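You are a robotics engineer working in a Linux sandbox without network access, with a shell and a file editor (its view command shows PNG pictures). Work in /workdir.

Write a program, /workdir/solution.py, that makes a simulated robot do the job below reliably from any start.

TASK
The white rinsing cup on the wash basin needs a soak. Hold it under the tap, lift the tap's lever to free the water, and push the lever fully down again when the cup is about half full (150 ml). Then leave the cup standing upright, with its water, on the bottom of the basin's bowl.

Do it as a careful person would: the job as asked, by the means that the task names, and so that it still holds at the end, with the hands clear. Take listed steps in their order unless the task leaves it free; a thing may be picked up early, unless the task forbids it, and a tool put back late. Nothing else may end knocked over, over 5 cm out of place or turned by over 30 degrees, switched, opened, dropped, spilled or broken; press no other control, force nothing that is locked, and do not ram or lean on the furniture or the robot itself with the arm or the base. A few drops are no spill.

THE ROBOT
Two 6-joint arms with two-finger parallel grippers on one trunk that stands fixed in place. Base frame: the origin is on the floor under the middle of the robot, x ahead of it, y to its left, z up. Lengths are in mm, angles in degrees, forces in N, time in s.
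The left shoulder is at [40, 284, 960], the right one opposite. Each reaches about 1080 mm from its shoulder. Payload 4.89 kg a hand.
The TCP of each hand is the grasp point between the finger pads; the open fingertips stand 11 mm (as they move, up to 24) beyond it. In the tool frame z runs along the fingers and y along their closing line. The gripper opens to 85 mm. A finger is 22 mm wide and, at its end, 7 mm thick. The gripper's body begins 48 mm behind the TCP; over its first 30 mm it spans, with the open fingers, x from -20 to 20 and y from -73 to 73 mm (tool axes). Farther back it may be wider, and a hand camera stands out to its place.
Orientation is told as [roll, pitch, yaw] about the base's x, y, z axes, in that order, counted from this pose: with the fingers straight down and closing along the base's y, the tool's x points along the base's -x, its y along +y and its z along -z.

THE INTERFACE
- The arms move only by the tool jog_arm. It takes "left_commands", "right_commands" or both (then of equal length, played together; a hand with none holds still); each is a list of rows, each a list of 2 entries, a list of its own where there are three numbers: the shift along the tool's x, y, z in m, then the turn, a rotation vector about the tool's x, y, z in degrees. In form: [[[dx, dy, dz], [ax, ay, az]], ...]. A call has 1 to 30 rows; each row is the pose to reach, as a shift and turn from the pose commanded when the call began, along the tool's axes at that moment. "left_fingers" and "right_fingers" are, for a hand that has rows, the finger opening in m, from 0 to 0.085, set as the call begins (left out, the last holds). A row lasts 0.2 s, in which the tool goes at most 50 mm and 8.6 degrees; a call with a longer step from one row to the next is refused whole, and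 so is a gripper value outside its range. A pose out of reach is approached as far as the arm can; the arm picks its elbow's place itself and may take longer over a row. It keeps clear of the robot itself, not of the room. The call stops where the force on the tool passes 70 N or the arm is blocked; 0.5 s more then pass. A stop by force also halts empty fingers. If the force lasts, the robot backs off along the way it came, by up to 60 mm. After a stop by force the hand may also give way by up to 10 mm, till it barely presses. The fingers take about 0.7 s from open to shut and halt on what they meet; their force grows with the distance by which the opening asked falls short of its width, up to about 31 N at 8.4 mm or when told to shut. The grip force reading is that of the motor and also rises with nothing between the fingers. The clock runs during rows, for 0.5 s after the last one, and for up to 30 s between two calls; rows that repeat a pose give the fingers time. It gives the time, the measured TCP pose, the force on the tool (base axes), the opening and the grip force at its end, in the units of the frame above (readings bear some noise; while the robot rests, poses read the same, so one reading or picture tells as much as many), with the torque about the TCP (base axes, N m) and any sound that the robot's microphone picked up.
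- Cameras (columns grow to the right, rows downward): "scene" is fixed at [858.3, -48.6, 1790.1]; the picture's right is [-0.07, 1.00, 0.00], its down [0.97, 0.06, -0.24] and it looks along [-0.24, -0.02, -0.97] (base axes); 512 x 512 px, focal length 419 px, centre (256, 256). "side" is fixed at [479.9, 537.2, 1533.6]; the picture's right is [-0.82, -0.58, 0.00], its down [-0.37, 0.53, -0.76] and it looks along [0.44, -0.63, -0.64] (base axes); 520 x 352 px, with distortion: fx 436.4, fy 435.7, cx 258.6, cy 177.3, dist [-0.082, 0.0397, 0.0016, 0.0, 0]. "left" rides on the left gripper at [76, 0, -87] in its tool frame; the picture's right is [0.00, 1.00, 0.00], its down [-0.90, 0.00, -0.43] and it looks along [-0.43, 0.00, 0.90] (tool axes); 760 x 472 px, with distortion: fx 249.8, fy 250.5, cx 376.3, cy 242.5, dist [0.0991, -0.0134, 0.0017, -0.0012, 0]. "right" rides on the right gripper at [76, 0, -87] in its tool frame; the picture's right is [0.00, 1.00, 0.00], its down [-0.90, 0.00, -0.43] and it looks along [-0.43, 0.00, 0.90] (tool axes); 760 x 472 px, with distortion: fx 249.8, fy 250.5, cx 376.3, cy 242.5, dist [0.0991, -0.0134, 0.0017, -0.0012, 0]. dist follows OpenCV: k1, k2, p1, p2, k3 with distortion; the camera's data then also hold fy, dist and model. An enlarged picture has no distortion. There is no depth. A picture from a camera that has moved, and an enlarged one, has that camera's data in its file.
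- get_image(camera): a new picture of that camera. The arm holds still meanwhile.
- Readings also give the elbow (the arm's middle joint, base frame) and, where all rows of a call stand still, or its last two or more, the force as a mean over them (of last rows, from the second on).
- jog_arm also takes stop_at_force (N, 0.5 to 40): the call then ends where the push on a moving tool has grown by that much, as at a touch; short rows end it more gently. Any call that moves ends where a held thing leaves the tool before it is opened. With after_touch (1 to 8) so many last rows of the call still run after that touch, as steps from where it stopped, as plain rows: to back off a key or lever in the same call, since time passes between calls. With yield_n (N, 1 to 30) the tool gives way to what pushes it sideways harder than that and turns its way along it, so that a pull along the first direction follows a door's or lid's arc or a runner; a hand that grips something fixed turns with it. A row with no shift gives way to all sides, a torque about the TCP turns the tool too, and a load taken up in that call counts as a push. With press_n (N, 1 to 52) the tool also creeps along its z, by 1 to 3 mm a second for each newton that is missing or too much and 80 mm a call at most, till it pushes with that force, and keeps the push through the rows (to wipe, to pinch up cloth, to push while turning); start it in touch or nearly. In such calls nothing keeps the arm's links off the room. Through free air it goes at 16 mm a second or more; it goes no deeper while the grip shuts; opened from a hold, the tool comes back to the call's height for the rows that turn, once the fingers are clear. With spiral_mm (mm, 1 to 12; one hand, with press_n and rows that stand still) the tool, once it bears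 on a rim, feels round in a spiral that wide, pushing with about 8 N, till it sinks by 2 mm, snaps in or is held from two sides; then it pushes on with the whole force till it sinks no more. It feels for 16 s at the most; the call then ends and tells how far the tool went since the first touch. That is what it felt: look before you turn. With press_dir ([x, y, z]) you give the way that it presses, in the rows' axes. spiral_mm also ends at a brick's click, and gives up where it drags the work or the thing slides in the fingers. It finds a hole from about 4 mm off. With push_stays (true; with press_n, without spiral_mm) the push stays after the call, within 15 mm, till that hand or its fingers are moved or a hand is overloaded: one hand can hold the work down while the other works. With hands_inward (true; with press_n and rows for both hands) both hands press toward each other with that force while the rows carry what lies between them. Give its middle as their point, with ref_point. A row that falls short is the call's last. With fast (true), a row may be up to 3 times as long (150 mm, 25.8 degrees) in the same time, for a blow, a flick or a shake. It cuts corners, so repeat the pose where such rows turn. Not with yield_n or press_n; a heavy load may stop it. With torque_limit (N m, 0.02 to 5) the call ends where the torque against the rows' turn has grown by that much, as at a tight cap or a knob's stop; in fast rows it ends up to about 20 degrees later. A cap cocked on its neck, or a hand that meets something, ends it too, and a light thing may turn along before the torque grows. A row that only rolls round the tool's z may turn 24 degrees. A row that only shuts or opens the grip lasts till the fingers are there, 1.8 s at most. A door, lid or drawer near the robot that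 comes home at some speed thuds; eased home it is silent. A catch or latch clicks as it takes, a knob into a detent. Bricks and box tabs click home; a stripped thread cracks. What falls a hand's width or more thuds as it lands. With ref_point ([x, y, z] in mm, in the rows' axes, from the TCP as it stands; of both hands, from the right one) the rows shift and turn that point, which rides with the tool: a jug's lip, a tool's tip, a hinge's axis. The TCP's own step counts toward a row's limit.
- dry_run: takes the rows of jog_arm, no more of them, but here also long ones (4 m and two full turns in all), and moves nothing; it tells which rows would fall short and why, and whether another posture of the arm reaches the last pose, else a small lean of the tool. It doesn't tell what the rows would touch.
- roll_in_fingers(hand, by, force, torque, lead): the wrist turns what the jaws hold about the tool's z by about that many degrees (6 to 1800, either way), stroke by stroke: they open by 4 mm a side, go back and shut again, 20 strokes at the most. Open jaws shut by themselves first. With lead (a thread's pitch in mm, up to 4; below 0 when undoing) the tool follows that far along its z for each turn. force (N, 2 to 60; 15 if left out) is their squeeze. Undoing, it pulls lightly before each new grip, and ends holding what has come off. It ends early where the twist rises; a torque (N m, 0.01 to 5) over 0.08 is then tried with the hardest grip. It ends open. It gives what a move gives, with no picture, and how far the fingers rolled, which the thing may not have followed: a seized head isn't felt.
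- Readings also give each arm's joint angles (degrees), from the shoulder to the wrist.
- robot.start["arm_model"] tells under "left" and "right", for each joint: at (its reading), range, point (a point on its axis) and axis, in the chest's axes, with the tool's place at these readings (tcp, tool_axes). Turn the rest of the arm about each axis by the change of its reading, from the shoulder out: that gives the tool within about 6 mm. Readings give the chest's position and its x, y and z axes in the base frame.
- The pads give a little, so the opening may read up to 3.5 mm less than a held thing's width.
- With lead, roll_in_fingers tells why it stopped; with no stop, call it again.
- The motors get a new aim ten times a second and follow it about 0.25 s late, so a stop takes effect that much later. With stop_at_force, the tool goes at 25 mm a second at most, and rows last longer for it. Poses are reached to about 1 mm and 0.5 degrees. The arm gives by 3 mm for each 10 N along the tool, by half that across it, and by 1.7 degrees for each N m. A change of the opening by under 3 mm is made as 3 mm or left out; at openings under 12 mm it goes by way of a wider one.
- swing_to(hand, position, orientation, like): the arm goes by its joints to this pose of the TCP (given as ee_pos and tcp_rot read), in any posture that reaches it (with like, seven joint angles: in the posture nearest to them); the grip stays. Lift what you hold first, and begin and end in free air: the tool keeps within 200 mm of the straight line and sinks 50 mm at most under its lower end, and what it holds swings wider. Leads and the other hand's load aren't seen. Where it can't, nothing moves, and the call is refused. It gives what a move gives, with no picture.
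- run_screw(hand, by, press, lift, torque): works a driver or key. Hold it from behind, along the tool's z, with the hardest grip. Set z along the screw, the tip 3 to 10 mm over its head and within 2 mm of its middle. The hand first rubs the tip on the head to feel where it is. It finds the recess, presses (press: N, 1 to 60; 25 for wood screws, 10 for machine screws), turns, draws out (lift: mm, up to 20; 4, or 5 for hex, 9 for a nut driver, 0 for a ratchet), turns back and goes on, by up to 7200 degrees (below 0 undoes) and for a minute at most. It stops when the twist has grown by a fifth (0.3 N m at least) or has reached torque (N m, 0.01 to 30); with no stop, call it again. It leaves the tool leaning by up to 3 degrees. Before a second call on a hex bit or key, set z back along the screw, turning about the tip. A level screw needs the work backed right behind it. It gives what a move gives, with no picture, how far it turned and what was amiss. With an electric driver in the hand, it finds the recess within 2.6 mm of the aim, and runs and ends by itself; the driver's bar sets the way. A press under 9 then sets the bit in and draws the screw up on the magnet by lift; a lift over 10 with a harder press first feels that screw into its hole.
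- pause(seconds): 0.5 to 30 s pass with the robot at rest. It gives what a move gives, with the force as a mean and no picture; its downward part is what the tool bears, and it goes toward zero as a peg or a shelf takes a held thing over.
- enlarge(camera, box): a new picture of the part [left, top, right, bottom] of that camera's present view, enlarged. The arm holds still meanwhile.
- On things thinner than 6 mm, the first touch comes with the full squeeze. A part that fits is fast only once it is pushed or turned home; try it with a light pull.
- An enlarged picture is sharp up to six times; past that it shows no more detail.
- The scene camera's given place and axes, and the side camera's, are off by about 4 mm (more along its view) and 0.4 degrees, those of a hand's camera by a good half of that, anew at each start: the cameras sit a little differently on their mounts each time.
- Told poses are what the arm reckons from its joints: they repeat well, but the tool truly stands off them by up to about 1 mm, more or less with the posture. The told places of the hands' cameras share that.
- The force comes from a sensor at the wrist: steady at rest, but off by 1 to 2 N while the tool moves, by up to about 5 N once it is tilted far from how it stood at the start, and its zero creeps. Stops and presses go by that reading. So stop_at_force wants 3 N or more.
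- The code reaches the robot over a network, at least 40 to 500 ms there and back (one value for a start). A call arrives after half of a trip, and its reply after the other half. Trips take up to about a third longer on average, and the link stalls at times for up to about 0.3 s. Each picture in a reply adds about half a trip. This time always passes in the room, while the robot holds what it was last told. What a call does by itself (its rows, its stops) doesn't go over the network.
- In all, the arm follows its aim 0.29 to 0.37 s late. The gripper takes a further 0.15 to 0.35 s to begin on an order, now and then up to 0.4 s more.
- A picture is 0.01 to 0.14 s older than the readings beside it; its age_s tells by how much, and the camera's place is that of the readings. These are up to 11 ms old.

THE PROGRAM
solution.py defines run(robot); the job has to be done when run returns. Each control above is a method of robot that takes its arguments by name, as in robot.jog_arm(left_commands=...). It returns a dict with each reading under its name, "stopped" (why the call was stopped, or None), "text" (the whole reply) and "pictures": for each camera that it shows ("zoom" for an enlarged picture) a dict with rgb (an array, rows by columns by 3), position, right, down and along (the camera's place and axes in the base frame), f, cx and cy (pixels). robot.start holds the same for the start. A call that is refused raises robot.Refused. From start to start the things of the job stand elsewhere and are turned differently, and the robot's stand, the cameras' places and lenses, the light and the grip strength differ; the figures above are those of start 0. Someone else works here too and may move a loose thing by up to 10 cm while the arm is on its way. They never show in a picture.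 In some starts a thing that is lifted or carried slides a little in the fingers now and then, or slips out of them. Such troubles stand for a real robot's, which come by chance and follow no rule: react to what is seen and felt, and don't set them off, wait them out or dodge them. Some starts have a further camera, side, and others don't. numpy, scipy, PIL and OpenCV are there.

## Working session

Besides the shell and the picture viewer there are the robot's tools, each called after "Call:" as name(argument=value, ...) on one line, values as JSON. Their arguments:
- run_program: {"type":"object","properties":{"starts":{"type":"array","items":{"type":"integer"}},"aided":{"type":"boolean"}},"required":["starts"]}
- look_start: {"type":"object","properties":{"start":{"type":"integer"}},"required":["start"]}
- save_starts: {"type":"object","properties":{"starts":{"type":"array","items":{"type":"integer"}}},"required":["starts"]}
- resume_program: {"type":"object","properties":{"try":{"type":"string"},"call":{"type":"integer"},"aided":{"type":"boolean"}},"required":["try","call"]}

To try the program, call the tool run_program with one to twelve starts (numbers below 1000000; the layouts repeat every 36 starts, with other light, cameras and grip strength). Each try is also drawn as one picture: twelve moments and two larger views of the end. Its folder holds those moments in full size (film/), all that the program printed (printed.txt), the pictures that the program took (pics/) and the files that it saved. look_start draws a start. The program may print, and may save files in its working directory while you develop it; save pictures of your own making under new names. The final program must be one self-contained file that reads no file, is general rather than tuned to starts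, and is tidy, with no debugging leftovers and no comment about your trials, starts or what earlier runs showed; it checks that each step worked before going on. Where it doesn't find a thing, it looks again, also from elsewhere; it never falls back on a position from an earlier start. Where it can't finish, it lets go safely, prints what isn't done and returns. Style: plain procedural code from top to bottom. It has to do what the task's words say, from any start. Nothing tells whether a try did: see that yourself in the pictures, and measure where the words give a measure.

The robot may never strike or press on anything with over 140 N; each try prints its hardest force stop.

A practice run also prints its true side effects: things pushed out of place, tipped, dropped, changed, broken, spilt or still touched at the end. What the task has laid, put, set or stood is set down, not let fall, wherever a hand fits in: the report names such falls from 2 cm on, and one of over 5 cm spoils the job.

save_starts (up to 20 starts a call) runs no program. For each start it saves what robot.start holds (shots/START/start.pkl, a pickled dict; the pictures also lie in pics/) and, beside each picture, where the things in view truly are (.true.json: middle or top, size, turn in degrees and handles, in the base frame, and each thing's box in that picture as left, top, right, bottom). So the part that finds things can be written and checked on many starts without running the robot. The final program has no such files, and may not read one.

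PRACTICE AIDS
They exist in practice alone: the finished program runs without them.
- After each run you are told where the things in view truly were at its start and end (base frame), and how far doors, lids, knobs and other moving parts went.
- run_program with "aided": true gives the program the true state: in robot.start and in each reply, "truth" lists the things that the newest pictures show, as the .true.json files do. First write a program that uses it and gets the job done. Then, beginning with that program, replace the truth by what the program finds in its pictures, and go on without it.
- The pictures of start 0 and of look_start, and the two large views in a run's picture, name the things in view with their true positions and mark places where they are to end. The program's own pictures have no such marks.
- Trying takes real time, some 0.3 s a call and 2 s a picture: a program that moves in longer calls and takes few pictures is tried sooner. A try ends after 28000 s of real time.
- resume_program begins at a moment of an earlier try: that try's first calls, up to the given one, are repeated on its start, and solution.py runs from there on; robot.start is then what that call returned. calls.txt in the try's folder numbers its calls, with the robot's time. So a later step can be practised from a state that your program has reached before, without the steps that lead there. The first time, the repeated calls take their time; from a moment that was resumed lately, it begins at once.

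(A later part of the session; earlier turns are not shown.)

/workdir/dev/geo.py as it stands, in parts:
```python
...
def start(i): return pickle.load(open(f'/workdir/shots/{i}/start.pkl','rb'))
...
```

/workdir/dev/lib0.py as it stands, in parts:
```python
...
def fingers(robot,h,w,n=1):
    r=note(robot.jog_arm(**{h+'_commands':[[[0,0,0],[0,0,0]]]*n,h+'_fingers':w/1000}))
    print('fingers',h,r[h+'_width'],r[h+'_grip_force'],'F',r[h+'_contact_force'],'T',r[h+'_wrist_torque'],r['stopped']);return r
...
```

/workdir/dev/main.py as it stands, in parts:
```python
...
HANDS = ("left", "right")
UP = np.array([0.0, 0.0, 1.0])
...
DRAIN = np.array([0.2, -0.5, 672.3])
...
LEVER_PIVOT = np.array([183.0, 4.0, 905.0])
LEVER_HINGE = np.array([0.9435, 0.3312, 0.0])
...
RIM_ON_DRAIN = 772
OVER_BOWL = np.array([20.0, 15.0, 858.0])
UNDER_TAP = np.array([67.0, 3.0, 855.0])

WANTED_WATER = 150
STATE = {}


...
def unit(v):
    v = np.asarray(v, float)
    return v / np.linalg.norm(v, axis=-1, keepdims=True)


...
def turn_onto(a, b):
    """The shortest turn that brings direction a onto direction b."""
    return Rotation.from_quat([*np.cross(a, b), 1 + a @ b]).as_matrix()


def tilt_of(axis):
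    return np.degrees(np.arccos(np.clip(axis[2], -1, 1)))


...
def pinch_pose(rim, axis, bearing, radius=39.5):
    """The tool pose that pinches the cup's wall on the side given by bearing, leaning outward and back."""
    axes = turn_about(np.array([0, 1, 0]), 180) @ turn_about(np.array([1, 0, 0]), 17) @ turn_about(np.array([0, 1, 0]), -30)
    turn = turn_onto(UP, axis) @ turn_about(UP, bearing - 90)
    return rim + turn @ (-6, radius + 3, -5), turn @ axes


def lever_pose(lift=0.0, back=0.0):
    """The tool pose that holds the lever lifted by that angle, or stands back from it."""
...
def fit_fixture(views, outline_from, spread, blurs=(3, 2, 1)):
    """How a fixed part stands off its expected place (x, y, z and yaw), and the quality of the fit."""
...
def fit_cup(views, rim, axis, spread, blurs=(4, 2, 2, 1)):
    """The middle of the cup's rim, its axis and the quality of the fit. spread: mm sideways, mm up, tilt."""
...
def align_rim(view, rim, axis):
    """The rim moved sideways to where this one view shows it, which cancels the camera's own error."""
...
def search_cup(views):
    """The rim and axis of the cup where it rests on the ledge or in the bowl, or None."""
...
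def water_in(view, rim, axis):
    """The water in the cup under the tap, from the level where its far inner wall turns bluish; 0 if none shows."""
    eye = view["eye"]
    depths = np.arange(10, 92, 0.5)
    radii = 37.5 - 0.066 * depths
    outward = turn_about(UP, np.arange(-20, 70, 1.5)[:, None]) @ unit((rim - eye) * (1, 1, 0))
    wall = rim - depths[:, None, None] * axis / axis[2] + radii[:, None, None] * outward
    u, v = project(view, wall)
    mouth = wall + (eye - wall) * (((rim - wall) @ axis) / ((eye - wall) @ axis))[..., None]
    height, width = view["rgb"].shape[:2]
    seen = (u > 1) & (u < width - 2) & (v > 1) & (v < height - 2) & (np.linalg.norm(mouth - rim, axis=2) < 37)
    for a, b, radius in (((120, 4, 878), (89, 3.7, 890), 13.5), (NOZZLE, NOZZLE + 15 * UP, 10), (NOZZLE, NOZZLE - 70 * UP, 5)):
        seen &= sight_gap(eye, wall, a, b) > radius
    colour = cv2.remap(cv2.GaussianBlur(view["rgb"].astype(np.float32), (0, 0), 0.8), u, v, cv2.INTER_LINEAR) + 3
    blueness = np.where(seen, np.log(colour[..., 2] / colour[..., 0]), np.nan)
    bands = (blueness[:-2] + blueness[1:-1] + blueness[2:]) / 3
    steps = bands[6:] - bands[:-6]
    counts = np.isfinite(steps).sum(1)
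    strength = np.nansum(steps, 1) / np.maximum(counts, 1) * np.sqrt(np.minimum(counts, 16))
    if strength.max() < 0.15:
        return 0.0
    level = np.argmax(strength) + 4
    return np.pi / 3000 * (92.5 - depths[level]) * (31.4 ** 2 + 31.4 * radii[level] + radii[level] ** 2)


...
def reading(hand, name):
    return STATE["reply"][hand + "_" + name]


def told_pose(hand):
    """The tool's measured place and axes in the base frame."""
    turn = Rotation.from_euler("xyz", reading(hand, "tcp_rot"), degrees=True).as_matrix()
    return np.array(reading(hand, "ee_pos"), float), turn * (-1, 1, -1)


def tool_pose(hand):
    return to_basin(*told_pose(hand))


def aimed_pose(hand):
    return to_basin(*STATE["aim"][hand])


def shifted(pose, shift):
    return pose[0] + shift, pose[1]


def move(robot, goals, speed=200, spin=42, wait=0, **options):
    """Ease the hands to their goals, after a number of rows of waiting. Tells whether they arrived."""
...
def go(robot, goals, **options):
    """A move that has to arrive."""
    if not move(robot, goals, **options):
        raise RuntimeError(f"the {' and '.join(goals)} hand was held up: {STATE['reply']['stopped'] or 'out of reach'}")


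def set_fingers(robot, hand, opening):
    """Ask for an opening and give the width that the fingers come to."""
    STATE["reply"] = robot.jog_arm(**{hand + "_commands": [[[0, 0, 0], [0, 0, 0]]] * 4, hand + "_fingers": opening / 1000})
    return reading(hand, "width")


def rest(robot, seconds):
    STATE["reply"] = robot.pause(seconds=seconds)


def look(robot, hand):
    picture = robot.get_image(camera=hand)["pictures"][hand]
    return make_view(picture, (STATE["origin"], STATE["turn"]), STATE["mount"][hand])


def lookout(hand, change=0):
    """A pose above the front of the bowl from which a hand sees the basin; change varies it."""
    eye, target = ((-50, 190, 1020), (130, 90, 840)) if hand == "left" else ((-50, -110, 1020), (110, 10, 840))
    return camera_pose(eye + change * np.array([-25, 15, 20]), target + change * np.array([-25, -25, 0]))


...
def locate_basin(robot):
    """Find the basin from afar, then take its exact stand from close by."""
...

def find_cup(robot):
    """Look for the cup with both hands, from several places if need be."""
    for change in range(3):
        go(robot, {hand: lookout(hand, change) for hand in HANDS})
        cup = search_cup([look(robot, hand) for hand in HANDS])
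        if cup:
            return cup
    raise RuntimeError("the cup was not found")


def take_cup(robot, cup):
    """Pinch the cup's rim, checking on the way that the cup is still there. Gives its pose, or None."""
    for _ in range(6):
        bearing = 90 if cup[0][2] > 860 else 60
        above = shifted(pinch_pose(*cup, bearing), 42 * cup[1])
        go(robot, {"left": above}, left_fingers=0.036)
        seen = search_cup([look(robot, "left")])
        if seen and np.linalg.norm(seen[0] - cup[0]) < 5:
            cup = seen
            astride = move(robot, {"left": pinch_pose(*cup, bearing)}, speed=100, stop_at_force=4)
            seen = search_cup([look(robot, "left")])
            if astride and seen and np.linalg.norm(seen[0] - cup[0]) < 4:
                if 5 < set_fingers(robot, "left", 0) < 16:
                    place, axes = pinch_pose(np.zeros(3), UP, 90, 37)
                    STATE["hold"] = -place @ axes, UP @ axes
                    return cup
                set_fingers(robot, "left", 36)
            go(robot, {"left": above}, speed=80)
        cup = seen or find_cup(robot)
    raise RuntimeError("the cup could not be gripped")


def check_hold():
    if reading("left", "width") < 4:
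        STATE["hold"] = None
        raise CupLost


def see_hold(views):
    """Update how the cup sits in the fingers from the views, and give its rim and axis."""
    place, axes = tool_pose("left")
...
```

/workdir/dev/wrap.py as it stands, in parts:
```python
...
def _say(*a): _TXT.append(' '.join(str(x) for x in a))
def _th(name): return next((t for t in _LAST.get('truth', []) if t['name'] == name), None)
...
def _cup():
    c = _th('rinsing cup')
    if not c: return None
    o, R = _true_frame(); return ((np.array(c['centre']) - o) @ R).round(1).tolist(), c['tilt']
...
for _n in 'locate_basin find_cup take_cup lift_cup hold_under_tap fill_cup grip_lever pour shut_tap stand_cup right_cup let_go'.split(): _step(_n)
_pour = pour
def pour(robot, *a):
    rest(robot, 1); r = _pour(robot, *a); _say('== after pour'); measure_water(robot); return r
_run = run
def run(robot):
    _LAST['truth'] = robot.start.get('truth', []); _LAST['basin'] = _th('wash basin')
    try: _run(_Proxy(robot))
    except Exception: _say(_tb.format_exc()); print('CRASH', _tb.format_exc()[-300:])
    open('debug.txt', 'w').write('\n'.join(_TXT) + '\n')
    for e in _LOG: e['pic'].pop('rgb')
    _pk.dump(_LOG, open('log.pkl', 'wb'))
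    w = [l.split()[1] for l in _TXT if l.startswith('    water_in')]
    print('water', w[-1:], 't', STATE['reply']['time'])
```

```bash
cd /workdir/dev && python - <<'EOF'
s=open('main.py').read()
s=s.replace('''    eye = view["eye"]
    depths = np.arange(10, 92, 0.5)''','''    eye, rim = view["eye"], align_rim(view, rim, axis)
    depths = np.arange(10, 92, 0.5)''').replace("strength.max() < 0.15","strength.max() < 0.13")
i=s.index("def find_cup(robot):")
s=s[:i]+'''def find_cup(robot):
    """Look for the cup with both hands, from several places if need be."""
    for change in range(3):
        go(robot, {hand: lookout(hand, change) for hand in HANDS}, left_fingers=0.085, right_fingers=0.085)
        cup = search_cup([look(robot, hand) for hand in HANDS])
        if cup:
            return cup
    raise RuntimeError("the cup was not found")


def take_cup(robot, cup):
    """Pinch the cup's rim, checking on the way that the cup is still there. Gives the place of its rim."""
    for _ in range(6):
        bearing = 90 if cup[0][2] > 860 else 60
        above = shifted(pinch_pose(*cup, bearing), 42 * cup[1])
        go(robot, {"left": above}, left_fingers=0.036)
        seen = search_cup([look(robot, "left")])
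        if seen and np.linalg.norm(seen[0] - cup[0]) < 5:
            cup = seen
            astride = move(robot, {"left": pinch_pose(*cup, bearing)}, speed=100, stop_at_force=4)
            seen = search_cup([look(robot, "left")])
            if astride and seen and np.linalg.norm(seen[0] - cup[0]) < 4:
                if 5 < set_fingers(robot, "left", 0) < 16:
                    place, axes = pinch_pose(np.zeros(3), UP, 90, 37)
                    STATE["hold"] = -place @ axes, UP @ axes
                    return cup[0]
                set_fingers(robot, "left", 36)
            go(robot, {"left": above}, speed=80)
        cup = seen or find_cup(robot)
    raise RuntimeError("the cup could not be gripped")


def check_hold():
    if reading("left", "width") < 4:
        STATE["hold"] = None
        raise CupLost


def see_hold(views):
    """Update how the cup sits in the fingers, and give its rim and axis. A slide counts only if it fits clearly better."""
    place, axes = tool_pose("left")
    expected = place + axes @ STATE["hold"][0], axes @ STATE["hold"][1]
    rim, axis, quality = fit_cup(views, *expected, (0.7, 1, 0.015), (2, 1))
    for spread, good in (((2, 5, 0.1), 1), ((5, 10, 0.2), 0.35)):
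        if quality < good:
            slid = fit_cup(views, *expected, spread)
            if slid[2] > max(quality + 0.04, 0.25):
                rim, axis, quality = slid
    STATE["hold"] = (rim - place) @ axes, axis @ axes
    return rim, axis


def holding_pose(rim, bearing):
    """The tool pose that brings the held cup upright with its rim to that place."""
    axes = pinch_pose(rim, UP, bearing)[1]
    axes = turn_onto(axes @ STATE["hold"][1], UP) @ axes
    return rim - axes @ STATE["hold"][0], axes


def carry(robot, rim, bearing, speed):
    arrived = move(robot, {"left": holding_pose(np.array(rim), bearing)}, speed=speed, spin=30)
    if not arrived:
        rest(robot, 1)
    check_hold()
    if not arrived:
        raise RuntimeError("the cup met something on its way")


def lift_cup(robot, rim):
    """Bring the cup from where it was gripped to the free air over the bowl; on the ledge, clear of the lever first."""
    x, y, z = rim
    if z > 860:
        y = max(y, 118)
        carry(robot, (x - 3, y, z + 1), 90, 50)
        carry(robot, (x - 10, y, z + 16), 90, 50)
        see_hold([look(robot, "left")])
        carry(robot, (40, 100, 928), 80, 100)
    else:
        carry(robot, (x, y, z + 30), 60, 50)
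    carry(robot, OVER_BOWL, 68, 100)


def hold_under_tap(robot):
    """Bring the cup's mouth under the nozzle, upright. Tells whether it is there, and still deep in the fingers."""
    for _ in range(5):
        rim, axis = see_hold([look(robot, hand) for hand in HANDS])
        if np.dot(*STATE["hold"]) < -1.5:
            return False
        if np.linalg.norm(rim - UNDER_TAP) < 3.5 and tilt_of(axis) < 2.5:
            return True
        carry(robot, UNDER_TAP, 68, 60)
    return False


def measure_water(robot):
    """Look at the water in the held cup; if the cup has slid, first bring it back under the nozzle."""
    rim, axis = see_hold([look(robot, "left")])
    if np.linalg.norm(rim - UNDER_TAP) > 7 or tilt_of(axis) > 6:
        carry(robot, UNDER_TAP, 68, 60)
        rim, axis = see_hold([look(robot, "left")])
    return water_in(look(robot, "right"), rim, axis)


def grip_lever(robot):
    """Take the lever between the right fingers."""
    for _ in range(3):
        leave_lever(robot)
        stand, quality = fit_fixture([look(robot, "right")], tap_outline, (1.5, 1.5, 1.5, 0.1), (2, 1))
        STATE["lever shift"] = stand[:3] * (0.5 if quality > 0.25 else 0)
        STATE["at lever"] = True
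        if move(robot, {"right": shifted(lever_pose(), STATE["lever shift"])}, speed=80, stop_at_force=10):
            if 10 < set_fingers(robot, "right", 8) < 20:
                return
    raise RuntimeError("the tap's lever could not be gripped")


def leave_lever(robot):
    """Let go of the lever and stand back from it."""
    if STATE["at lever"]:
        set_fingers(robot, "right", 30)
        go(robot, {"right": lever_pose(back=50)}, speed=80)
        STATE["at lever"] = False


def shut_tap(robot, delay=0.0):
    """After the delay, push the held lever down till the hand is held back by its stop, and let go."""
    lifting = unit(np.cross(LEVER_HINGE, lever_pose()[0] - LEVER_PIVOT))
    for lift in (-6, -8, -10):
        goal = shifted(lever_pose(lift), STATE["lever shift"])
        move(robot, {"right": goal}, wait=round(max(delay, 0) / 0.2))
        delay = 0
        if (tool_pose("right")[0] - goal[0]) @ lifting > 2.5:
            STATE["tap open"] = False
            break
    move(robot, {"right": shifted(lever_pose(-3.5), STATE["lever shift"])})
    leave_lever(robot)


def pour(robot, lift, water, flow):
    """Lift the lever, follow the rising water and shut the tap in time. Gives the seconds that it ran."""
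    STATE["tap open"] = True
    go(robot, {"right": shifted(lever_pose(lift), STATE["lever shift"])})
    now = STATE["reply"]["time"]
    opened, flows = now + 0.4, []
    while True:
        before, seen = now, measure_water(robot)
        rest(robot, 0.5)
        check_hold()
        now = STATE["reply"]["time"]
        if seen > water + 20:
            flows.append((seen - water) / max((before + now) / 2 - opened, 1))
            flow = np.median(flows[-3:])
        delay = opened + (WANTED_WATER - water) / flow - now - SHUTTING_TIME
        if delay < now - before:
            shut_tap(robot, delay)
            return now + max(delay, 0) + SHUTTING_TIME - opened


def fill_cup(robot):
    """Run water into the held cup till it is half full, and see that the tap is tight. Gives the amount."""
    go(robot, {"right": lever_pose(back=50)}, right_fingers=0.03)
    water, lift, flow = measure_water(robot), 5.5, 20
    for _ in range(4):
        if water > WANTED_WATER - 22:
            break
        grip_lever(robot)
        before, force = water, reading("left", "contact_force")[2]
        seconds = pour(robot, lift, water, flow)
        weighed = (force - reading("left", "contact_force")[2]) / 0.00981
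        water = measure_water(robot) or before + (weighed if weighed > 60 else 0)
        lift, flow = (lift, (water - before) / seconds) if water > before + 10 else (lift + 1.5, flow)
    for _ in range(3):
        rest(robot, 3)
        check_hold()
        before, water = water, measure_water(robot) or water
        if water < before + 10 and not STATE["tap open"]:
            go(robot, {"right": lookout("right")}, right_fingers=0.085)
            return water
        STATE["tap open"] = True
        grip_lever(robot)
        shut_tap(robot)
        water = measure_water(robot) or water
    raise RuntimeError("the tap does not shut")


def stand_cup(robot):
    """Set the cup on the middle of the drain, the only level spot of the bowl. Gives its pose there, or None."""
    carry(robot, OVER_BOWL, 68, 60)
    views = [look(robot, hand) for hand in HANDS]
    see_hold(views)
    stand, quality = fit_fixture(views[:1], drain_outline, (2, 2, 0.5, 0.3), (2, 1))
    spot = (DRAIN + (stand[:3] if quality > 0.25 else 0)) * (1, 1, 0) + RIM_ON_DRAIN * UP
    for height in (25, 18):
        carry(robot, spot + height * UP, 60, 60)
        see_hold([look(robot, hand) for hand in HANDS])
    carry(robot, spot + 10 * UP, 60, 60)
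    touched = not move(robot, {"left": holding_pose(spot - 12 * UP, 60)}, speed=20, stop_at_force=3)
    check_hold()
    if not touched:
        raise RuntimeError("the bottom of the bowl was not felt")
    move(robot, {"left": shifted(aimed_pose("left"), -1.5 * UP)})
    set_fingers(robot, "left", 36)
    STATE["hold"] = None
    go(robot, {"left": shifted(aimed_pose("left"), 50 * UP)}, speed=80)
    return search_cup([look(robot, "left")])


def stop_water(robot):
    """Shut the tap if it may be open, and take the right hand off it."""
    if STATE["tap open"]:
        if not (STATE["at lever"] and 10 < reading("right", "width") < 20):
            grip_lever(robot)
        shut_tap(robot)
    leave_lever(robot)


def do_job(robot):
    """Fill the cup and stand it in the bowl, taking it anew if it slides, falls or stands askew."""
    locate_basin(robot)
    cup, water = None, None
    for _ in range(6):
        try:
            lift_cup(robot, take_cup(robot, cup or find_cup(robot)))
            if water is None and hold_under_tap(robot):
                water = fill_cup(robot)
            cup = stand_cup(robot) or find_cup(robot)
        except CupLost:
            stop_water(robot)
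            cup, water = None, None
        if water is not None and tilt_of(cup[1]) < 6:
            go(robot, {"left": lookout("left")})
            return water
    raise RuntimeError("the cup does not stand filled and upright in the bowl")


def let_go(robot):
    """Leave things safe as far as that can be done: the tap shut, the cup set down, the hands clear."""
    try:
        stop_water(robot)
    except (RuntimeError, robot.Refused) as trouble:
        print(f"Not done: the tap may still be open; {trouble}.")
    try:
        if STATE["hold"]:
            go(robot, {"right": lookout("right")})
            stand_cup(robot)
    except (RuntimeError, CupLost, robot.Refused) as trouble:
        print(f"Not done: the cup was not set down; {trouble}.")


def run(robot):
    STATE.update({"reply": robot.start, "origin": np.zeros(3), "turn": np.eye(3),
                  "hold": None, "at lever": False, "tap open": False})
    STATE["aim"] = {hand: told_pose(hand) for hand in HANDS}
    try:
        water = do_job(robot)
    except (RuntimeError, robot.Refused) as trouble:
        print(f"Not done: {trouble}.")
        let_go(robot)
        return
    verdict = "Done" if abs(water - WANTED_WATER) < 35 else "Not done as asked"
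    print(f"{verdict}: the tap is shut and the cup stands in the bowl with about {water:.0f} ml.")
'''
s=s.replace("WANTED_WATER = 150\n","WANTED_WATER = 150\nSHUTTING_TIME = 1.2  # seconds from the order to the last drop\n")
open('main.py','w').write(s)
w=open('wrap.py').read()
i=w.index("_pour = pour");j=w.index("_run = run")
w=w[:i]+w[j:]
w=w.replace("    print('water', w[-1:], 't', STATE['reply']['time'])\n","").replace("    w = [l.split()[1] for l in _TXT if l.startswith('    water_in')]\n","")
open('wrap.py','w').write(w)
EOF
cat > drop.py <<'EOF'


# ======== forced drop (development only) ========
_carry = carry; _N = {'n': 0}
def carry(robot, rim, bearing, speed):
    _carry(robot, rim, bearing, speed); _N['n'] += 1
    key = int(abs(robot.start['left_ee_pos'][0] * 10 + robot.start['right_ee_pos'][1] * 10)) % 12
    if _N['n'] == 3:
        spots = [(40, 100, 928), (30, 60, 893), OVER_BOWL, UNDER_TAP, (100, 110, 930), (130, 120, 931), (25, 35, 875), (45, 8, 856), (10, 8, 830), (70, 105, 930), (35, 80, 910), UNDER_TAP]
        if key in (3, 7, 8, 11): _carry(robot, OVER_BOWL, 68, 100)
        _carry(robot, spots[key], 80 if spots[key][2] > 900 else 68, 100); _say('DROP', key, spots[key])
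        set_fingers(robot, 'left', 22); rest(robot, 3); set_fingers(robot, 'left', 0)
        go(robot, {h: lookout(h) for h in HANDS}, left_fingers=.085)
        for h in HANDS: look(robot, h)
        print('drop', key, spots[key], _th('rinsing cup'), _cup()); STATE['hold'] = None
        raise RuntimeError('test')
EOF
cat main.py wrap.py drop.py > ../solution.py
```

```text
(no output)
```

Call:
run_program(starts=[0,1,2,3,4,5,6,7,8,9,11,17], aided=true)

```text
start 0: the program ran to its end; ended at 41 s after 22 calls; force stops 0; side effects: tooth cup tipped; tooth cup was dropped, not set down; picture: runs/016_start0/film.png
truly, at the start (base frame, mm): rinsing cup middle [986.0, 34.0, 868.0], turned 20.0 degrees; wash basin top [805.0, -47.0, 677.0], turned -90.0 degrees; foot spray can cap middle [483.0, -327.0, 745.0], turned -70.0 degrees; hair oil spray spray button middle [437.0, -299.0, 759.0], slid to -0.0 (shut 0.0, open 5.0); face wash bottle pump middle [980.0, -217.0, 1048.0], slid to -0.0 (shut 0.0, open 14.0)
truly, at the end (base frame, mm): rinsing cup middle [804.0, -79.0, 718.0], turned -1.0 degrees; wash basin top [805.0, -47.0, 677.0], turned -90.0 degrees; basin tap lever middle [985.0, -34.0, 914.0], turned to -0.0 degrees (shut 0.0, open 26.0); basin tap heat collar middle [988.0, -43.0, 889.0], turned to 0.0 degrees (shut -45.0, open 45.0); face wash bottle middle [986.0, -214.0, 920.0], turned -58.0 degrees; face wash bottle pump middle [980.0, -217.0, 1048.0], slid to -0.0 (shut 0.0, open 14.0)
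truly, parts that move: hair oil spray spray button slides from 0 (shut) to 5 (open) mm: -0 at the start, -0 to -0 on the way, -0 at the end; face wash bottle pump slides from 0 (shut) to 14 (open) mm: -0 at the start, -0 to -0 on the way, -0 at the end; basin tap lever turns from 0 (shut) to 26 (open) degrees: -0 at the start, -0 to -0 on the way, -0 at the end; basin tap heat collar turns from -45 (shut) to 45 (open) degrees: 0 at the start, 0 to 0 on the way, 0 at the end
drop 6 (25, 35, 875) {'name': 'rinsing cup', 'centre': [804.0, -79.0, 718.0], 'size': [88.0, 86.0, 96.0], 'yaw': -1.0, 'tilt': 74, 'foot_top_z': [649.0, 786.0]} ([-1.0, -32.0, 718.0], 74)
Not done: test.

start 1: the program ran to its end; ended at 35 s after 24 calls; force stops 0; side effects: tooth cup tipped; tooth cup was dropped, not set down; rinsing cup was let fall 12 cm into its place; picture: runs/016_start1/film.png
truly, at the start (base frame, mm): rinsing cup middle [993.0, 129.0, 868.0], turned -101.0 degrees; wash basin top [805.0, 3.0, 677.0], turned -90.0 degrees; foot spray can cap middle [483.0, -277.0, 745.0], turned -70.0 degrees; hair oil spray spray button middle [437.0, -249.0, 759.0], slid to -0.0 (shut 0.0, open 5.0); body spray can cap middle [410.0, -284.0, 713.0], turned 105.0 degrees; face mist bottle spray button middle [545.0, -412.0, 724.0], slid to -0.0 (shut 0.0, open 5.0); talc spray can cap middle [461.0, -359.0, 696.0], turned -90.0 degrees; toothbrush middle [545.0, -302.0, 664.0], turned 165.0 degrees; toothbrush middle [514.0, -314.0, 664.0], turned -123.0 degrees; toothbrush middle [565.0, -326.0, 664.0], turned 94.0 degrees; face wash bottle pump middle [980.0, -167.0, 1048.0], slid to -0.0 (shut 0.0, open 14.0); sheen spray can cap middle [300.0,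 -279.0, 735.0], turned 155.0 degrees; toothbrush middle [516.0, -346.0, 664.0], turned -50.0 degrees; toothbrush middle [548.0, -354.0, 664.0], turned 22.0 degrees; foot spray can middle [483.0, -277.0, 649.0], turned -70.0 degrees; setting spray can cap middle [456.0, -470.0, 719.0], turned -130.0 degrees
truly, at the end (base frame, mm): rinsing cup middle [823.0, 24.0, 721.0], turned -59.0 degrees; wash basin top [805.0, 3.0, 677.0], turned -90.0 degrees; basin tap lever middle [985.0, 16.0, 914.0], turned to -0.0 degrees (shut 0.0, open 26.0); basin tap heat collar middle [988.0, 7.0, 889.0], turned to 0.0 degrees (shut -45.0, open 45.0); face wash bottle middle [986.0, -164.0, 920.0], turned -58.0 degrees; face wash bottle pump middle [980.0, -167.0, 1048.0], slid to -0.0 (shut 0.0, open 14.0)
truly, parts that move: hair oil spray spray button slides from 0 (shut) to 5 (open) mm: -0 at the start, -0 to -0 on the way, -0 at the end; face mist bottle spray button slides from 0 (shut) to 5 (open) mm: -0 at the start, -0 to -0 on the way, -0 at the end; face wash bottle pump slides from 0 (shut) to 14 (open) mm: -0 at the start, -0 to -0 on the way, -0 at the end; basin tap lever turns from 0 (shut) to 26 (open) degrees: -0 at the start, -0 to -0 on the way, -0 at the end; basin tap heat collar turns from -45 (shut) to 45 (open) degrees: 0 at the start, 0 to 0 on the way, 0 at the end
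drop 9 (70, 105, 930) {'name': 'rinsing cup', 'centre': [823.0, 24.0, 721.0], 'size': [88.0, 86.0, 96.0], 'yaw': -59.0, 'tilt': 94, 'foot_top_z': [663.0, 779.0]} ([18.0, 21.0, 721.0], 94)
Not done: test.

start 2: the program ran to its end; ended at 35 s after 22 calls; force stops 0; side effects: tooth cup tipped; tooth cup was dropped, not set down; rinsing cup was let fall 7 cm into its place; picture: runs/016_start2/film.png
truly, at the start (base frame, mm): rinsing cup middle [979.0, 147.0, 867.0], turned 30.0 degrees; wash basin top [805.0, -47.0, 677.0], turned -90.0 degrees; foot spray can cap middle [483.0, -327.0, 745.0], turned -70.0 degrees; face wash bottle pump middle [980.0, -217.0, 1048.0], slid to -0.0 (shut 0.0, open 14.0); hair oil spray spray button middle [437.0, -299.0, 759.0], slid to -0.0 (shut 0.0, open 5.0); face mist bottle spray button middle [545.0, -462.0, 724.0], slid to -0.0 (shut 0.0, open 5.0); face wash bottle middle [986.0, -214.0, 920.0], turned -58.0 degrees; toothbrush middle [565.0, -376.0, 664.0], turned 94.0 degrees; toothbrush middle [545.0, -352.0, 664.0], turned 165.0 degrees; talc spray can cap middle [461.0, -409.0, 696.0], turned -90.0 degrees; body spray can cap middle [410.0, -334.0, 713.0], turned 105.0 degrees; toothbrush middle [548.0, -404.0, 664.0], turned 22.0 degrees; toothbrush middle [514.0, -364.0, 664.0], turned -123.0 degrees; toothbrush middle [516.0, -396.0, 664.0], turned -50.0 degrees; setting spray can cap middle [456.0, -520.0, 719.0], turned -130.0 degrees
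truly, at the end (base frame, mm): rinsing cup middle [794.0, -92.0, 719.0], turned -8.0 degrees; wash basin top [805.0, -47.0, 677.0], turned -90.0 degrees; basin tap lever middle [985.0, -34.0, 914.0], turned to -0.0 degrees (shut 0.0, open 26.0); basin tap heat collar middle [988.0, -43.0, 889.0], turned to 0.0 degrees (shut -45.0, open 45.0); face wash bottle middle [986.0, -214.0, 920.0], turned -58.0 degrees; face wash bottle pump middle [980.0, -217.0, 1048.0], slid to -0.0 (shut 0.0, open 14.0)
truly, parts that move: face wash bottle pump slides from 0 (shut) to 14 (open) mm: -0 at the start, -0 to -0 on the way, -0 at the end; hair oil spray spray button slides from 0 (shut) to 5 (open) mm: -0 at the start, -0 to -0 on the way, -0 at the end; face mist bottle spray button slides from 0 (shut) to 5 (open) mm: -0 at the start, -0 to -0 on the way, -0 at the end; basin tap lever turns from 0 (shut) to 26 (open) degrees: -0 at the start, -0 to -0 on the way, -0 at the end; basin tap heat collar turns from -45 (shut) to 45 (open) degrees: 0 at the start, 0 to 0 on the way, 0 at the end
drop 2 [ 20.  15. 858.] {'name': 'rinsing cup', 'centre': [794.0, -92.0, 719.0], 'size': [88.0, 86.0, 96.0], 'yaw': -8.0, 'tilt': 71, 'foot_top_z': [646.0, 793.0]} ([-11.0, -45.0, 719.0], 71)
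Not done: test.

start 3: the program ran to its end; ended at 39 s after 23 calls; force stops 0; side effects: tooth cup was dropped, not set down; rinsing cup was let fall 5 cm into its place; picture: runs/016_start3/film.png
truly, at the start (base frame, mm): rinsing cup middle [984.0, -71.0, 868.0], turned -90.0 degrees; wash basin top [805.0, -147.0, 677.0], turned -90.0 degrees; hair oil spray spray button middle [438.0, -399.0, 759.0], slid to -0.0 (shut 0.0, open 5.0); foot spray can cap middle [483.0, -427.0, 745.0], turned -70.0 degrees
truly, at the end (base frame, mm): rinsing cup middle [832.0, -147.0, 729.0], turned -105.0 degrees; wash basin top [805.0, -147.0, 677.0], turned -90.0 degrees; basin tap lever middle [985.0, -133.0, 914.0], turned to 0.6 degrees (shut 0.0, open 26.0); basin tap heat collar middle [988.0, -143.0, 889.0], turned to -0.1 degrees (shut -45.0, open 45.0); face wash bottle middle [986.0, -314.0, 920.0], turned -58.0 degrees; face wash bottle pump middle [980.0, -317.0, 1048.0], slid to -0.0 (shut 0.0, open 14.0)
truly, parts that move: hair oil spray spray button slides from 0 (shut) to 5 (open) mm: -0 at the start, -0 to -0 on the way, -0 at the end; basin tap lever turns from 0 (shut) to 26 (open) degrees: 0.6 at the start, 0.6 to 0.6 on the way, 0.6 at the end; basin tap heat collar turns from -45 (shut) to 45 (open) degrees: -0.1 at the start, -0.1 to -0.1 on the way, -0.1 at the end; face wash bottle pump slides from 0 (shut) to 14 (open) mm: -0 at the start, -0 to -0 on the way, -0 at the end
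drop 8 (10, 8, 830) {'name': 'rinsing cup', 'centre': [832.0, -147.0, 729.0], 'size': [88.0, 86.0, 96.0], 'yaw': -105.0, 'tilt': 21, 'foot_top_z': [665.0, 792.0]} ([27.0, 0.0, 729.0], 21)
Not done: test.

start 4: the program ran to its end; ended at 38 s after 22 calls; force stops 0; side effects: tooth cup tipped; tooth cup was dropped, not set down; rinsing cup was let fall 12 cm into its place; picture: runs/016_start4/film.png
truly, at the start (base frame, mm): rinsing cup middle [998.0, 167.0, 868.0], turned -86.0 degrees; wash basin top [805.0, 3.0, 677.0], turned -90.0 degrees; hair oil spray spray button middle [437.0, -249.0, 759.0], slid to -0.0 (shut 0.0, open 5.0); foot spray can cap middle [483.0, -277.0, 745.0], turned -70.0 degrees; body spray can cap middle [410.0, -284.0, 713.0], turned 105.0 degrees; sheen spray can cap middle [300.0, -279.0, 735.0], turned 155.0 degrees; face mist bottle spray button middle [545.0, -412.0, 724.0], slid to -0.0 (shut 0.0, open 5.0)
truly, at the end (base frame, mm): rinsing cup middle [813.0, -29.0, 718.0], turned -54.0 degrees; wash basin top [805.0, 3.0, 677.0], turned -90.0 degrees; basin tap lever middle [985.0, 16.0, 914.0], turned to -0.0 degrees (shut 0.0, open 26.0); basin tap heat collar middle [988.0, 7.0, 889.0], turned to 0.0 degrees (shut -45.0, open 45.0); face wash bottle middle [986.0, -164.0, 920.0], turned -58.0 degrees; face wash bottle pump middle [980.0, -167.0, 1048.0], slid to -0.0 (shut 0.0, open 14.0)
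truly, parts that move: hair oil spray spray button slides from 0 (shut) to 5 (open) mm: -0 at the start, -0 to -0 on the way, -0 at the end; face mist bottle spray button slides from 0 (shut) to 5 (open) mm: -0 at the start, -0 to -0 on the way, -0 at the end; basin tap lever turns from 0 (shut) to 26 (open) degrees: -0 at the start, -0 to -0 on the way, -0 at the end; basin tap heat collar turns from -45 (shut) to 45 (open) degrees: 0 at the start, 0 to 0 on the way, 0 at the end; face wash bottle pump slides from 0 (shut) to 14 (open) mm: -0 at the start, -0 to -0 on the way, -0 at the end; basin stop valve turns from 0 (shut) to 90 (open) degrees: 90 at the start, 90 to 90 on the way, 90 at the end
drop 1 (30, 60, 893) {'name': 'rinsing cup', 'centre': [813.0, -29.0, 718.0], 'size': [88.0, 86.0, 96.0], 'yaw': -54.0, 'tilt': 73, 'foot_top_z': [654.0, 781.0]} ([8.0, -32.0, 718.0], 73)
Not done: test.

start 5: the program ran to its end; ended at 37 s after 23 calls; force stops 0; side effects: tooth cup was dropped, not set down; rinsing cup was let fall 8 cm into its place; picture: runs/016_start5/film.png
truly, at the start (base frame, mm): rinsing cup middle [958.0, 164.0, 867.0], turned 85.0 degrees; wash basin top [805.0, 3.0, 677.0], turned -90.0 degrees; face wash bottle pump middle [980.0, -167.0, 1048.0], slid to -0.0 (shut 0.0, open 14.0); foot spray can cap middle [483.0, -277.0, 745.0], turned -70.0 degrees; hair oil spray spray button middle [437.0, -249.0, 759.0], slid to -0.0 (shut 0.0, open 5.0); face mist bottle spray button middle [545.0, -412.0, 724.0], slid to -0.0 (shut 0.0, open 5.0); face wash bottle middle [986.0, -164.0, 920.0], turned -58.0 degrees
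truly, at the end (base frame, mm): rinsing cup middle [826.0, 21.0, 729.0], turned 99.0 degrees; wash basin top [805.0, 3.0, 677.0], turned -90.0 degrees; basin tap lever middle [985.0, 16.0, 914.0], turned to -0.0 degrees (shut 0.0, open 26.0); basin tap heat collar middle [988.0, 7.0, 889.0], turned to 0.0 degrees (shut -45.0, open 45.0); face wash bottle middle [986.0, -164.0, 920.0], turned -58.0 degrees; face wash bottle pump middle [980.0, -167.0, 1048.0], slid to -0.0 (shut 0.0, open 14.0)
truly, parts that move: face wash bottle pump slides from 0 (shut) to 14 (open) mm: -0 at the start, -0 to -0 on the way, -0 at the end; hair oil spray spray button slides from 0 (shut) to 5 (open) mm: -0 at the start, -0 to -0 on the way, -0 at the end; face mist bottle spray button slides from 0 (shut) to 5 (open) mm: -0 at the start, -0 to -0 on the way, -0 at the end; basin tap lever turns from 0 (shut) to 26 (open) degrees: -0 at the start, -0 to -0 on the way, -0 at the end; basin tap heat collar turns from -45 (shut) to 45 (open) degrees: 0 at the start, 0 to 0 on the way, 0 at the end; basin stop valve turns from 0 (shut) to 90 (open) degrees: 90 at the start, 90 to 90 on the way, 90 at the end
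drop 7 (45, 8, 856) {'name': 'rinsing cup', 'centre': [826.0, 21.0, 729.0], 'size': [88.0, 86.0, 96.0], 'yaw': 99.0, 'tilt': 23, 'foot_top_z': [664.0, 795.0]} ([21.0, 18.0, 729.0], 23)
Not done: test.

start 6: the program ran to its end; ended at 47 s after 23 calls; force stops 0; side effects: tooth cup tipped; rinsing cup was let fall 4 cm into its place; picture: runs/016_start6/film.png
truly, at the start (base frame, mm): rinsing cup middle [977.0, 74.0, 868.0], turned -74.0 degrees; wash basin top [805.0, -97.0, 677.0], turned -90.0 degrees; hair oil spray spray button middle [438.0, -349.0, 759.0], slid to -0.0 (shut 0.0, open 5.0); foot spray can cap middle [483.0, -377.0, 745.0], turned -70.0 degrees; body spray can cap middle [410.0, -384.0, 713.0], turned 105.0 degrees; sheen spray can cap middle [301.0, -379.0, 735.0], turned 155.0 degrees; talc spray can cap middle [461.0, -459.0, 696.0], turned -90.0 degrees; face mist bottle spray button middle [545.0, -512.0, 724.0], slid to -0.0 (shut 0.0, open 5.0); toothbrush middle [545.0, -401.0, 664.0], turned 165.0 degrees; toothbrush middle [514.0, -414.0, 664.0], turned -123.0 degrees
truly, at the end (base frame, mm): rinsing cup middle [792.0, -125.0, 718.0], turned -61.0 degrees; wash basin top [805.0, -97.0, 677.0], turned -90.0 degrees; basin tap lever middle [985.0, -83.0, 914.0], turned to -0.0 degrees (shut 0.0, open 26.0); basin tap heat collar middle [988.0, -93.0, 889.0], turned to 0.0 degrees (shut -45.0, open 45.0); face wash bottle middle [986.0, -264.0, 920.0], turned -58.0 degrees; face wash bottle pump middle [980.0, -267.0, 1048.0], slid to -0.0 (shut 0.0, open 14.0)
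truly, parts that move: hair oil spray spray button slides from 0 (shut) to 5 (open) mm: -0 at the start, -0 to -0 on the way, -0 at the end; face mist bottle spray button slides from 0 (shut) to 5 (open) mm: -0 at the start, -0 to -0 on the way, -0 at the end; basin tap lever turns from 0 (shut) to 26 (open) degrees: -0 at the start, -0 to -0 on the way, -0 at the end; basin tap heat collar turns from -45 (shut) to 45 (open) degrees: 0 at the start, 0 to 0 on the way, 0 at the end; face wash bottle pump slides from 0 (shut) to 14 (open) mm: -0 at the start, -0 to -0 on the way, -0 at the end; basin stop valve turns from 0 (shut) to 90 (open) degrees: 90 at the start, 90 to 90 on the way, 90 at the end
drop 8 (10, 8, 830) {'name': 'rinsing cup', 'centre': [792.0, -125.0, 718.0], 'size': [88.0, 86.0, 96.0], 'yaw': -61.0, 'tilt': 73, 'foot_top_z': [647.0, 789.0]} ([-13.0, -28.0, 718.0], 73)
Not done: test.

start 7: the program ran to its end; ended at 45 s after 23 calls; force stops 0; side effects: tooth cup tipped; tooth cup was dropped, not set down; rinsing cup was let fall 6 cm into its place; picture: runs/016_start7/film.png
truly, at the start (base frame, mm): rinsing cup middle [999.0, 52.0, 868.0], turned -156.0 degrees; wash basin top [805.0, -47.0, 677.0], turned -90.0 degrees; face wash bottle pump middle [980.0, -217.0, 1048.0], slid to -0.0 (shut 0.0, open 14.0); foot spray can cap middle [483.0, -327.0, 745.0], turned -70.0 degrees; hair oil spray spray button middle [437.0, -299.0, 759.0], slid to -0.0 (shut 0.0, open 5.0); face wash bottle middle [986.0, -214.0, 920.0], turned -58.0 degrees; face mist bottle spray button middle [545.0, -462.0, 724.0], slid to -0.0 (shut 0.0, open 5.0)
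truly, at the end (base frame, mm): rinsing cup middle [790.0, -62.0, 719.0], turned 160.0 degrees; wash basin top [805.0, -47.0, 677.0], turned -90.0 degrees; basin tap lever middle [985.0, -34.0, 914.0], turned to -0.0 degrees (shut 0.0, open 26.0); basin tap heat collar middle [988.0, -43.0, 889.0], turned to 0.0 degrees (shut -45.0, open 45.0); face wash bottle middle [986.0, -214.0, 920.0], turned -58.0 degrees; face wash bottle pump middle [980.0, -217.0, 1048.0], slid to -0.0 (shut 0.0, open 14.0)
truly, parts that move: face wash bottle pump slides from 0 (shut) to 14 (open) mm: -0 at the start, -0 to -0 on the way, -0 at the end; hair oil spray spray button slides from 0 (shut) to 5 (open) mm: -0 at the start, -0 to -0 on the way, -0 at the end; face mist bottle spray button slides from 0 (shut) to 5 (open) mm: -0 at the start, -0 to -0 on the way, -0 at the end; basin tap lever turns from 0 (shut) to 26 (open) degrees: -0 at the start, -0 to -0 on the way, -0 at the end; basin tap heat collar turns from -45 (shut) to 45 (open) degrees: 0 at the start, 0 to 0 on the way, 0 at the end
drop 8 (10, 8, 830) {'name': 'rinsing cup', 'centre': [790.0, -62.0, 719.0], 'size': [88.0, 86.0, 96.0], 'yaw': 160.0, 'tilt': 71, 'foot_top_z': [655.0, 783.0]} ([-15.0, -15.0, 719.0], 71)
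Not done: test.

start 8: the program ran to its end; ended at 42 s after 22 calls; force stops 0; side effects: tooth cup tipped; tooth cup was dropped, not set down; rinsing cup was let fall 9 cm into its place; picture: runs/016_start8/film.png
truly, at the start (base frame, mm): rinsing cup middle [1000.0, 75.0, 868.0], turned 8.0 degrees; wash basin top [805.0, -47.0, 677.0], turned -90.0 degrees; hair oil spray spray button middle [437.0, -299.0, 759.0], slid to -0.0 (shut 0.0, open 5.0); foot spray can cap middle [483.0, -327.0, 745.0], turned -70.0 degrees; body spray can cap middle [410.0, -334.0, 713.0], turned 105.0 degrees
truly, at the end (base frame, mm): rinsing cup middle [801.0, -59.0, 715.0], turned 37.0 degrees; wash basin top [805.0, -47.0, 677.0], turned -90.0 degrees; basin tap lever middle [985.0, -34.0, 914.0], turned to -0.0 degrees (shut 0.0, open 26.0); basin tap heat collar middle [988.0, -43.0, 889.0], turned to 0.0 degrees (shut -45.0, open 45.0); face wash bottle middle [986.0, -214.0, 920.0], turned -58.0 degrees; face wash bottle pump middle [980.0, -217.0, 1048.0], slid to -0.0 (shut 0.0, open 14.0)
truly, parts that move: hair oil spray spray button slides from 0 (shut) to 5 (open) mm: -0 at the start, -0 to -0 on the way, -0 at the end; basin tap lever turns from 0 (shut) to 26 (open) degrees: -0 at the start, -0 to -0 on the way, -0 at the end; basin tap heat collar turns from -45 (shut) to 45 (open) degrees: 0 at the start, 0 to 0 on the way, 0 at the end; face wash bottle pump slides from 0 (shut) to 14 (open) mm: -0 at the start, -0 to -0 on the way, -0 at the end
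drop 1 (30, 60, 893) {'name': 'rinsing cup', 'centre': [801.0, -59.0, 715.0], 'size': [88.0, 86.0, 96.0], 'yaw': 37.0, 'tilt': 77, 'foot_top_z': [653.0, 778.0]} ([-4.0, -12.0, 715.0], 77)
Not done: test.

start 9: the program ran to its end; ended at 33 s after 22 calls; force stops 0; side effects: tooth cup tipped; tooth cup was dropped, not set down; rinsing cup was let fall 5 cm into its place; picture: runs/016_start9/film.png
truly, at the start (base frame, mm): rinsing cup middle [995.0, 77.0, 868.0], turned 96.0 degrees; wash basin top [805.0, -97.0, 677.0], turned -90.0 degrees; foot spray can cap middle [483.0, -377.0, 745.0], turned -70.0 degrees; hair oil spray spray button middle [437.0, -349.0, 759.0], slid to -0.0 (shut 0.0, open 5.0); face wash bottle pump middle [980.0, -267.0, 1048.0], slid to -0.0 (shut 0.0, open 14.0); face wash bottle middle [986.0, -264.0, 920.0], turned -58.0 degrees; face mist bottle spray button middle [545.0, -512.0, 724.0], slid to -0.0 (shut 0.0, open 5.0); body spray can cap middle [410.0, -384.0, 713.0], turned 105.0 degrees; toothbrush middle [545.0, -402.0, 664.0], turned 165.0 degrees; toothbrush middle [565.0, -426.0, 664.0], turned 94.0 degrees; talc spray can cap middle [461.0, -459.0, 696.0], turned -90.0 degrees; toothbrush middle [514.0, -414.0, 664.0], turned -123.0 degrees; toothbrush middle [548.0, -454.0, 664.0], turned 22.0 degrees; toothbrush middle [516.0, -446.0, 664.0], turned -50.0 degrees
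truly, at the end (base frame, mm): rinsing cup middle [819.0, -107.0, 716.0], turned 27.0 degrees; wash basin top [805.0, -97.0, 677.0], turned -90.0 degrees; basin tap lever middle [985.0, -84.0, 914.0], turned to -0.0 degrees (shut 0.0, open 26.0); basin tap heat collar middle [988.0, -93.0, 889.0], turned to 0.0 degrees (shut -45.0, open 45.0); face wash bottle middle [986.0, -264.0, 920.0], turned -58.0 degrees; face wash bottle pump middle [980.0, -267.0, 1048.0], slid to -0.0 (shut 0.0, open 14.0)
truly, parts that move: hair oil spray spray button slides from 0 (shut) to 5 (open) mm: -0 at the start, -0 to -0 on the way, -0 at the end; face wash bottle pump slides from 0 (shut) to 14 (open) mm: -0 at the start, -0 to -0 on the way, -0 at the end; face mist bottle spray button slides from 0 (shut) to 5 (open) mm: -0 at the start, -0 to -0 on the way, -0 at the end; basin tap lever turns from 0 (shut) to 26 (open) degrees: -0 at the start, -0 to -0 on the way, -0 at the end; basin tap heat collar turns from -45 (shut) to 45 (open) degrees: 0 at the start, 0 to 0 on the way, 0 at the end; basin stop valve turns from 0 (shut) to 90 (open) degrees: 90 at the start, 90 to 90 on the way, 90 at the end
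drop 0 (40, 100, 928) {'name': 'rinsing cup', 'centre': [819.0, -107.0, 716.0], 'size': [88.0, 86.0, 96.0], 'yaw': 27.0, 'tilt': 77, 'foot_top_z': [646.0, 786.0]} ([14.0, -10.0, 716.0], 77)
Not done: test.

start 11: the program ran to its end; ended at 38 s after 22 calls; force stops 0; side effects: tooth cup was dropped, not set down; picture: runs/016_start11/film.png
truly, at the start (base frame, mm): rinsing cup middle [980.0, 63.0, 868.0], turned 32.0 degrees; wash basin top [805.0, -47.0, 677.0], turned -90.0 degrees; hair oil spray spray button middle [437.0, -299.0, 759.0], slid to -0.0 (shut 0.0, open 5.0); foot spray can cap middle [483.0, -327.0, 745.0], turned -70.0 degrees
truly, at the end (base frame, mm): rinsing cup middle [790.0, -28.0, 727.0], turned 95.0 degrees; wash basin top [805.0, -47.0, 677.0], turned -90.0 degrees; basin tap lever middle [985.0, -34.0, 914.0], turned to -0.0 degrees (shut 0.0, open 26.0); basin tap heat collar middle [988.0, -43.0, 889.0], turned to 0.0 degrees (shut -45.0, open 45.0); face wash bottle middle [986.0, -214.0, 920.0], turned -58.0 degrees; face wash bottle pump middle [980.0, -217.0, 1048.0], slid to -0.0 (shut 0.0, open 14.0)
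truly, parts that move: hair oil spray spray button slides from 0 (shut) to 5 (open) mm: -0 at the start, -0 to -0 on the way, -0 at the end; basin tap lever turns from 0 (shut) to 26 (open) degrees: -0 at the start, -0 to -0 on the way, -0 at the end; basin tap heat collar turns from -45 (shut) to 45 (open) degrees: 0 at the start, 0 to 0 on the way, 0 at the end; face wash bottle pump slides from 0 (shut) to 14 (open) mm: -0 at the start, -0 to -0 on the way, -0 at the end
drop 5 (130, 120, 931) {'name': 'rinsing cup', 'centre': [790.0, -28.0, 727.0], 'size': [88.0, 86.0, 96.0], 'yaw': 95.0, 'tilt': 14, 'foot_top_z': [665.0, 789.0]} ([-15.0, 19.0, 727.0], 14)
Not done: test.

start 17: the program ran to its end; ended at 32 s after 22 calls; force stops 0; side effects: tooth cup was dropped, not set down; rinsing cup was let fall 13 cm into its place; picture: runs/016_start17/film.png
truly, at the start (base frame, mm): rinsing cup middle [1000.0, 132.0, 868.0], turned -10.0 degrees; wash basin top [805.0, 3.0, 677.0], turned -90.0 degrees; hair oil spray spray button middle [437.0, -249.0, 759.0], slid to -0.0 (shut 0.0, open 5.0); foot spray can cap middle [483.0, -277.0, 745.0], turned -70.0 degrees
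truly, at the end (base frame, mm): rinsing cup middle [807.0, 32.0, 727.0], turned 15.0 degrees; wash basin top [805.0, 3.0, 677.0], turned -90.0 degrees; basin tap lever middle [985.0, 16.0, 914.0], turned to -0.0 degrees (shut 0.0, open 26.0); basin tap heat collar middle [988.0, 7.0, 889.0], turned to 0.0 degrees (shut -45.0, open 45.0); face wash bottle middle [986.0, -164.0, 920.0], turned -58.0 degrees; face wash bottle pump middle [980.0, -167.0, 1048.0], slid to -0.0 (shut 0.0, open 14.0)
truly, parts that move: hair oil spray spray button slides from 0 (shut) to 5 (open) mm: -0 at the start, -0 to -0 on the way, -0 at the end; basin tap lever turns from 0 (shut) to 26 (open) degrees: -0 at the start, -0 to -0 on the way, -0 at the end; basin tap heat collar turns from -45 (shut) to 45 (open) degrees: 0 at the start, 0 to 0 on the way, 0 at the end; face wash bottle pump slides from 0 (shut) to 14 (open) mm: -0 at the start, -0 to -0 on the way, -0 at the end; basin stop valve turns from 0 (shut) to 90 (open) degrees: 90 at the start, 90 to 90 on the way, 90 at the end
drop 9 (70, 105, 930) {'name': 'rinsing cup', 'centre': [807.0, 32.0, 727.0], 'size': [88.0, 86.0, 96.0], 'yaw': 15.0, 'tilt': 13, 'foot_top_z': [667.0, 787.0]} ([2.0, 29.0, 727.0], 13)
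Not done: test.
```

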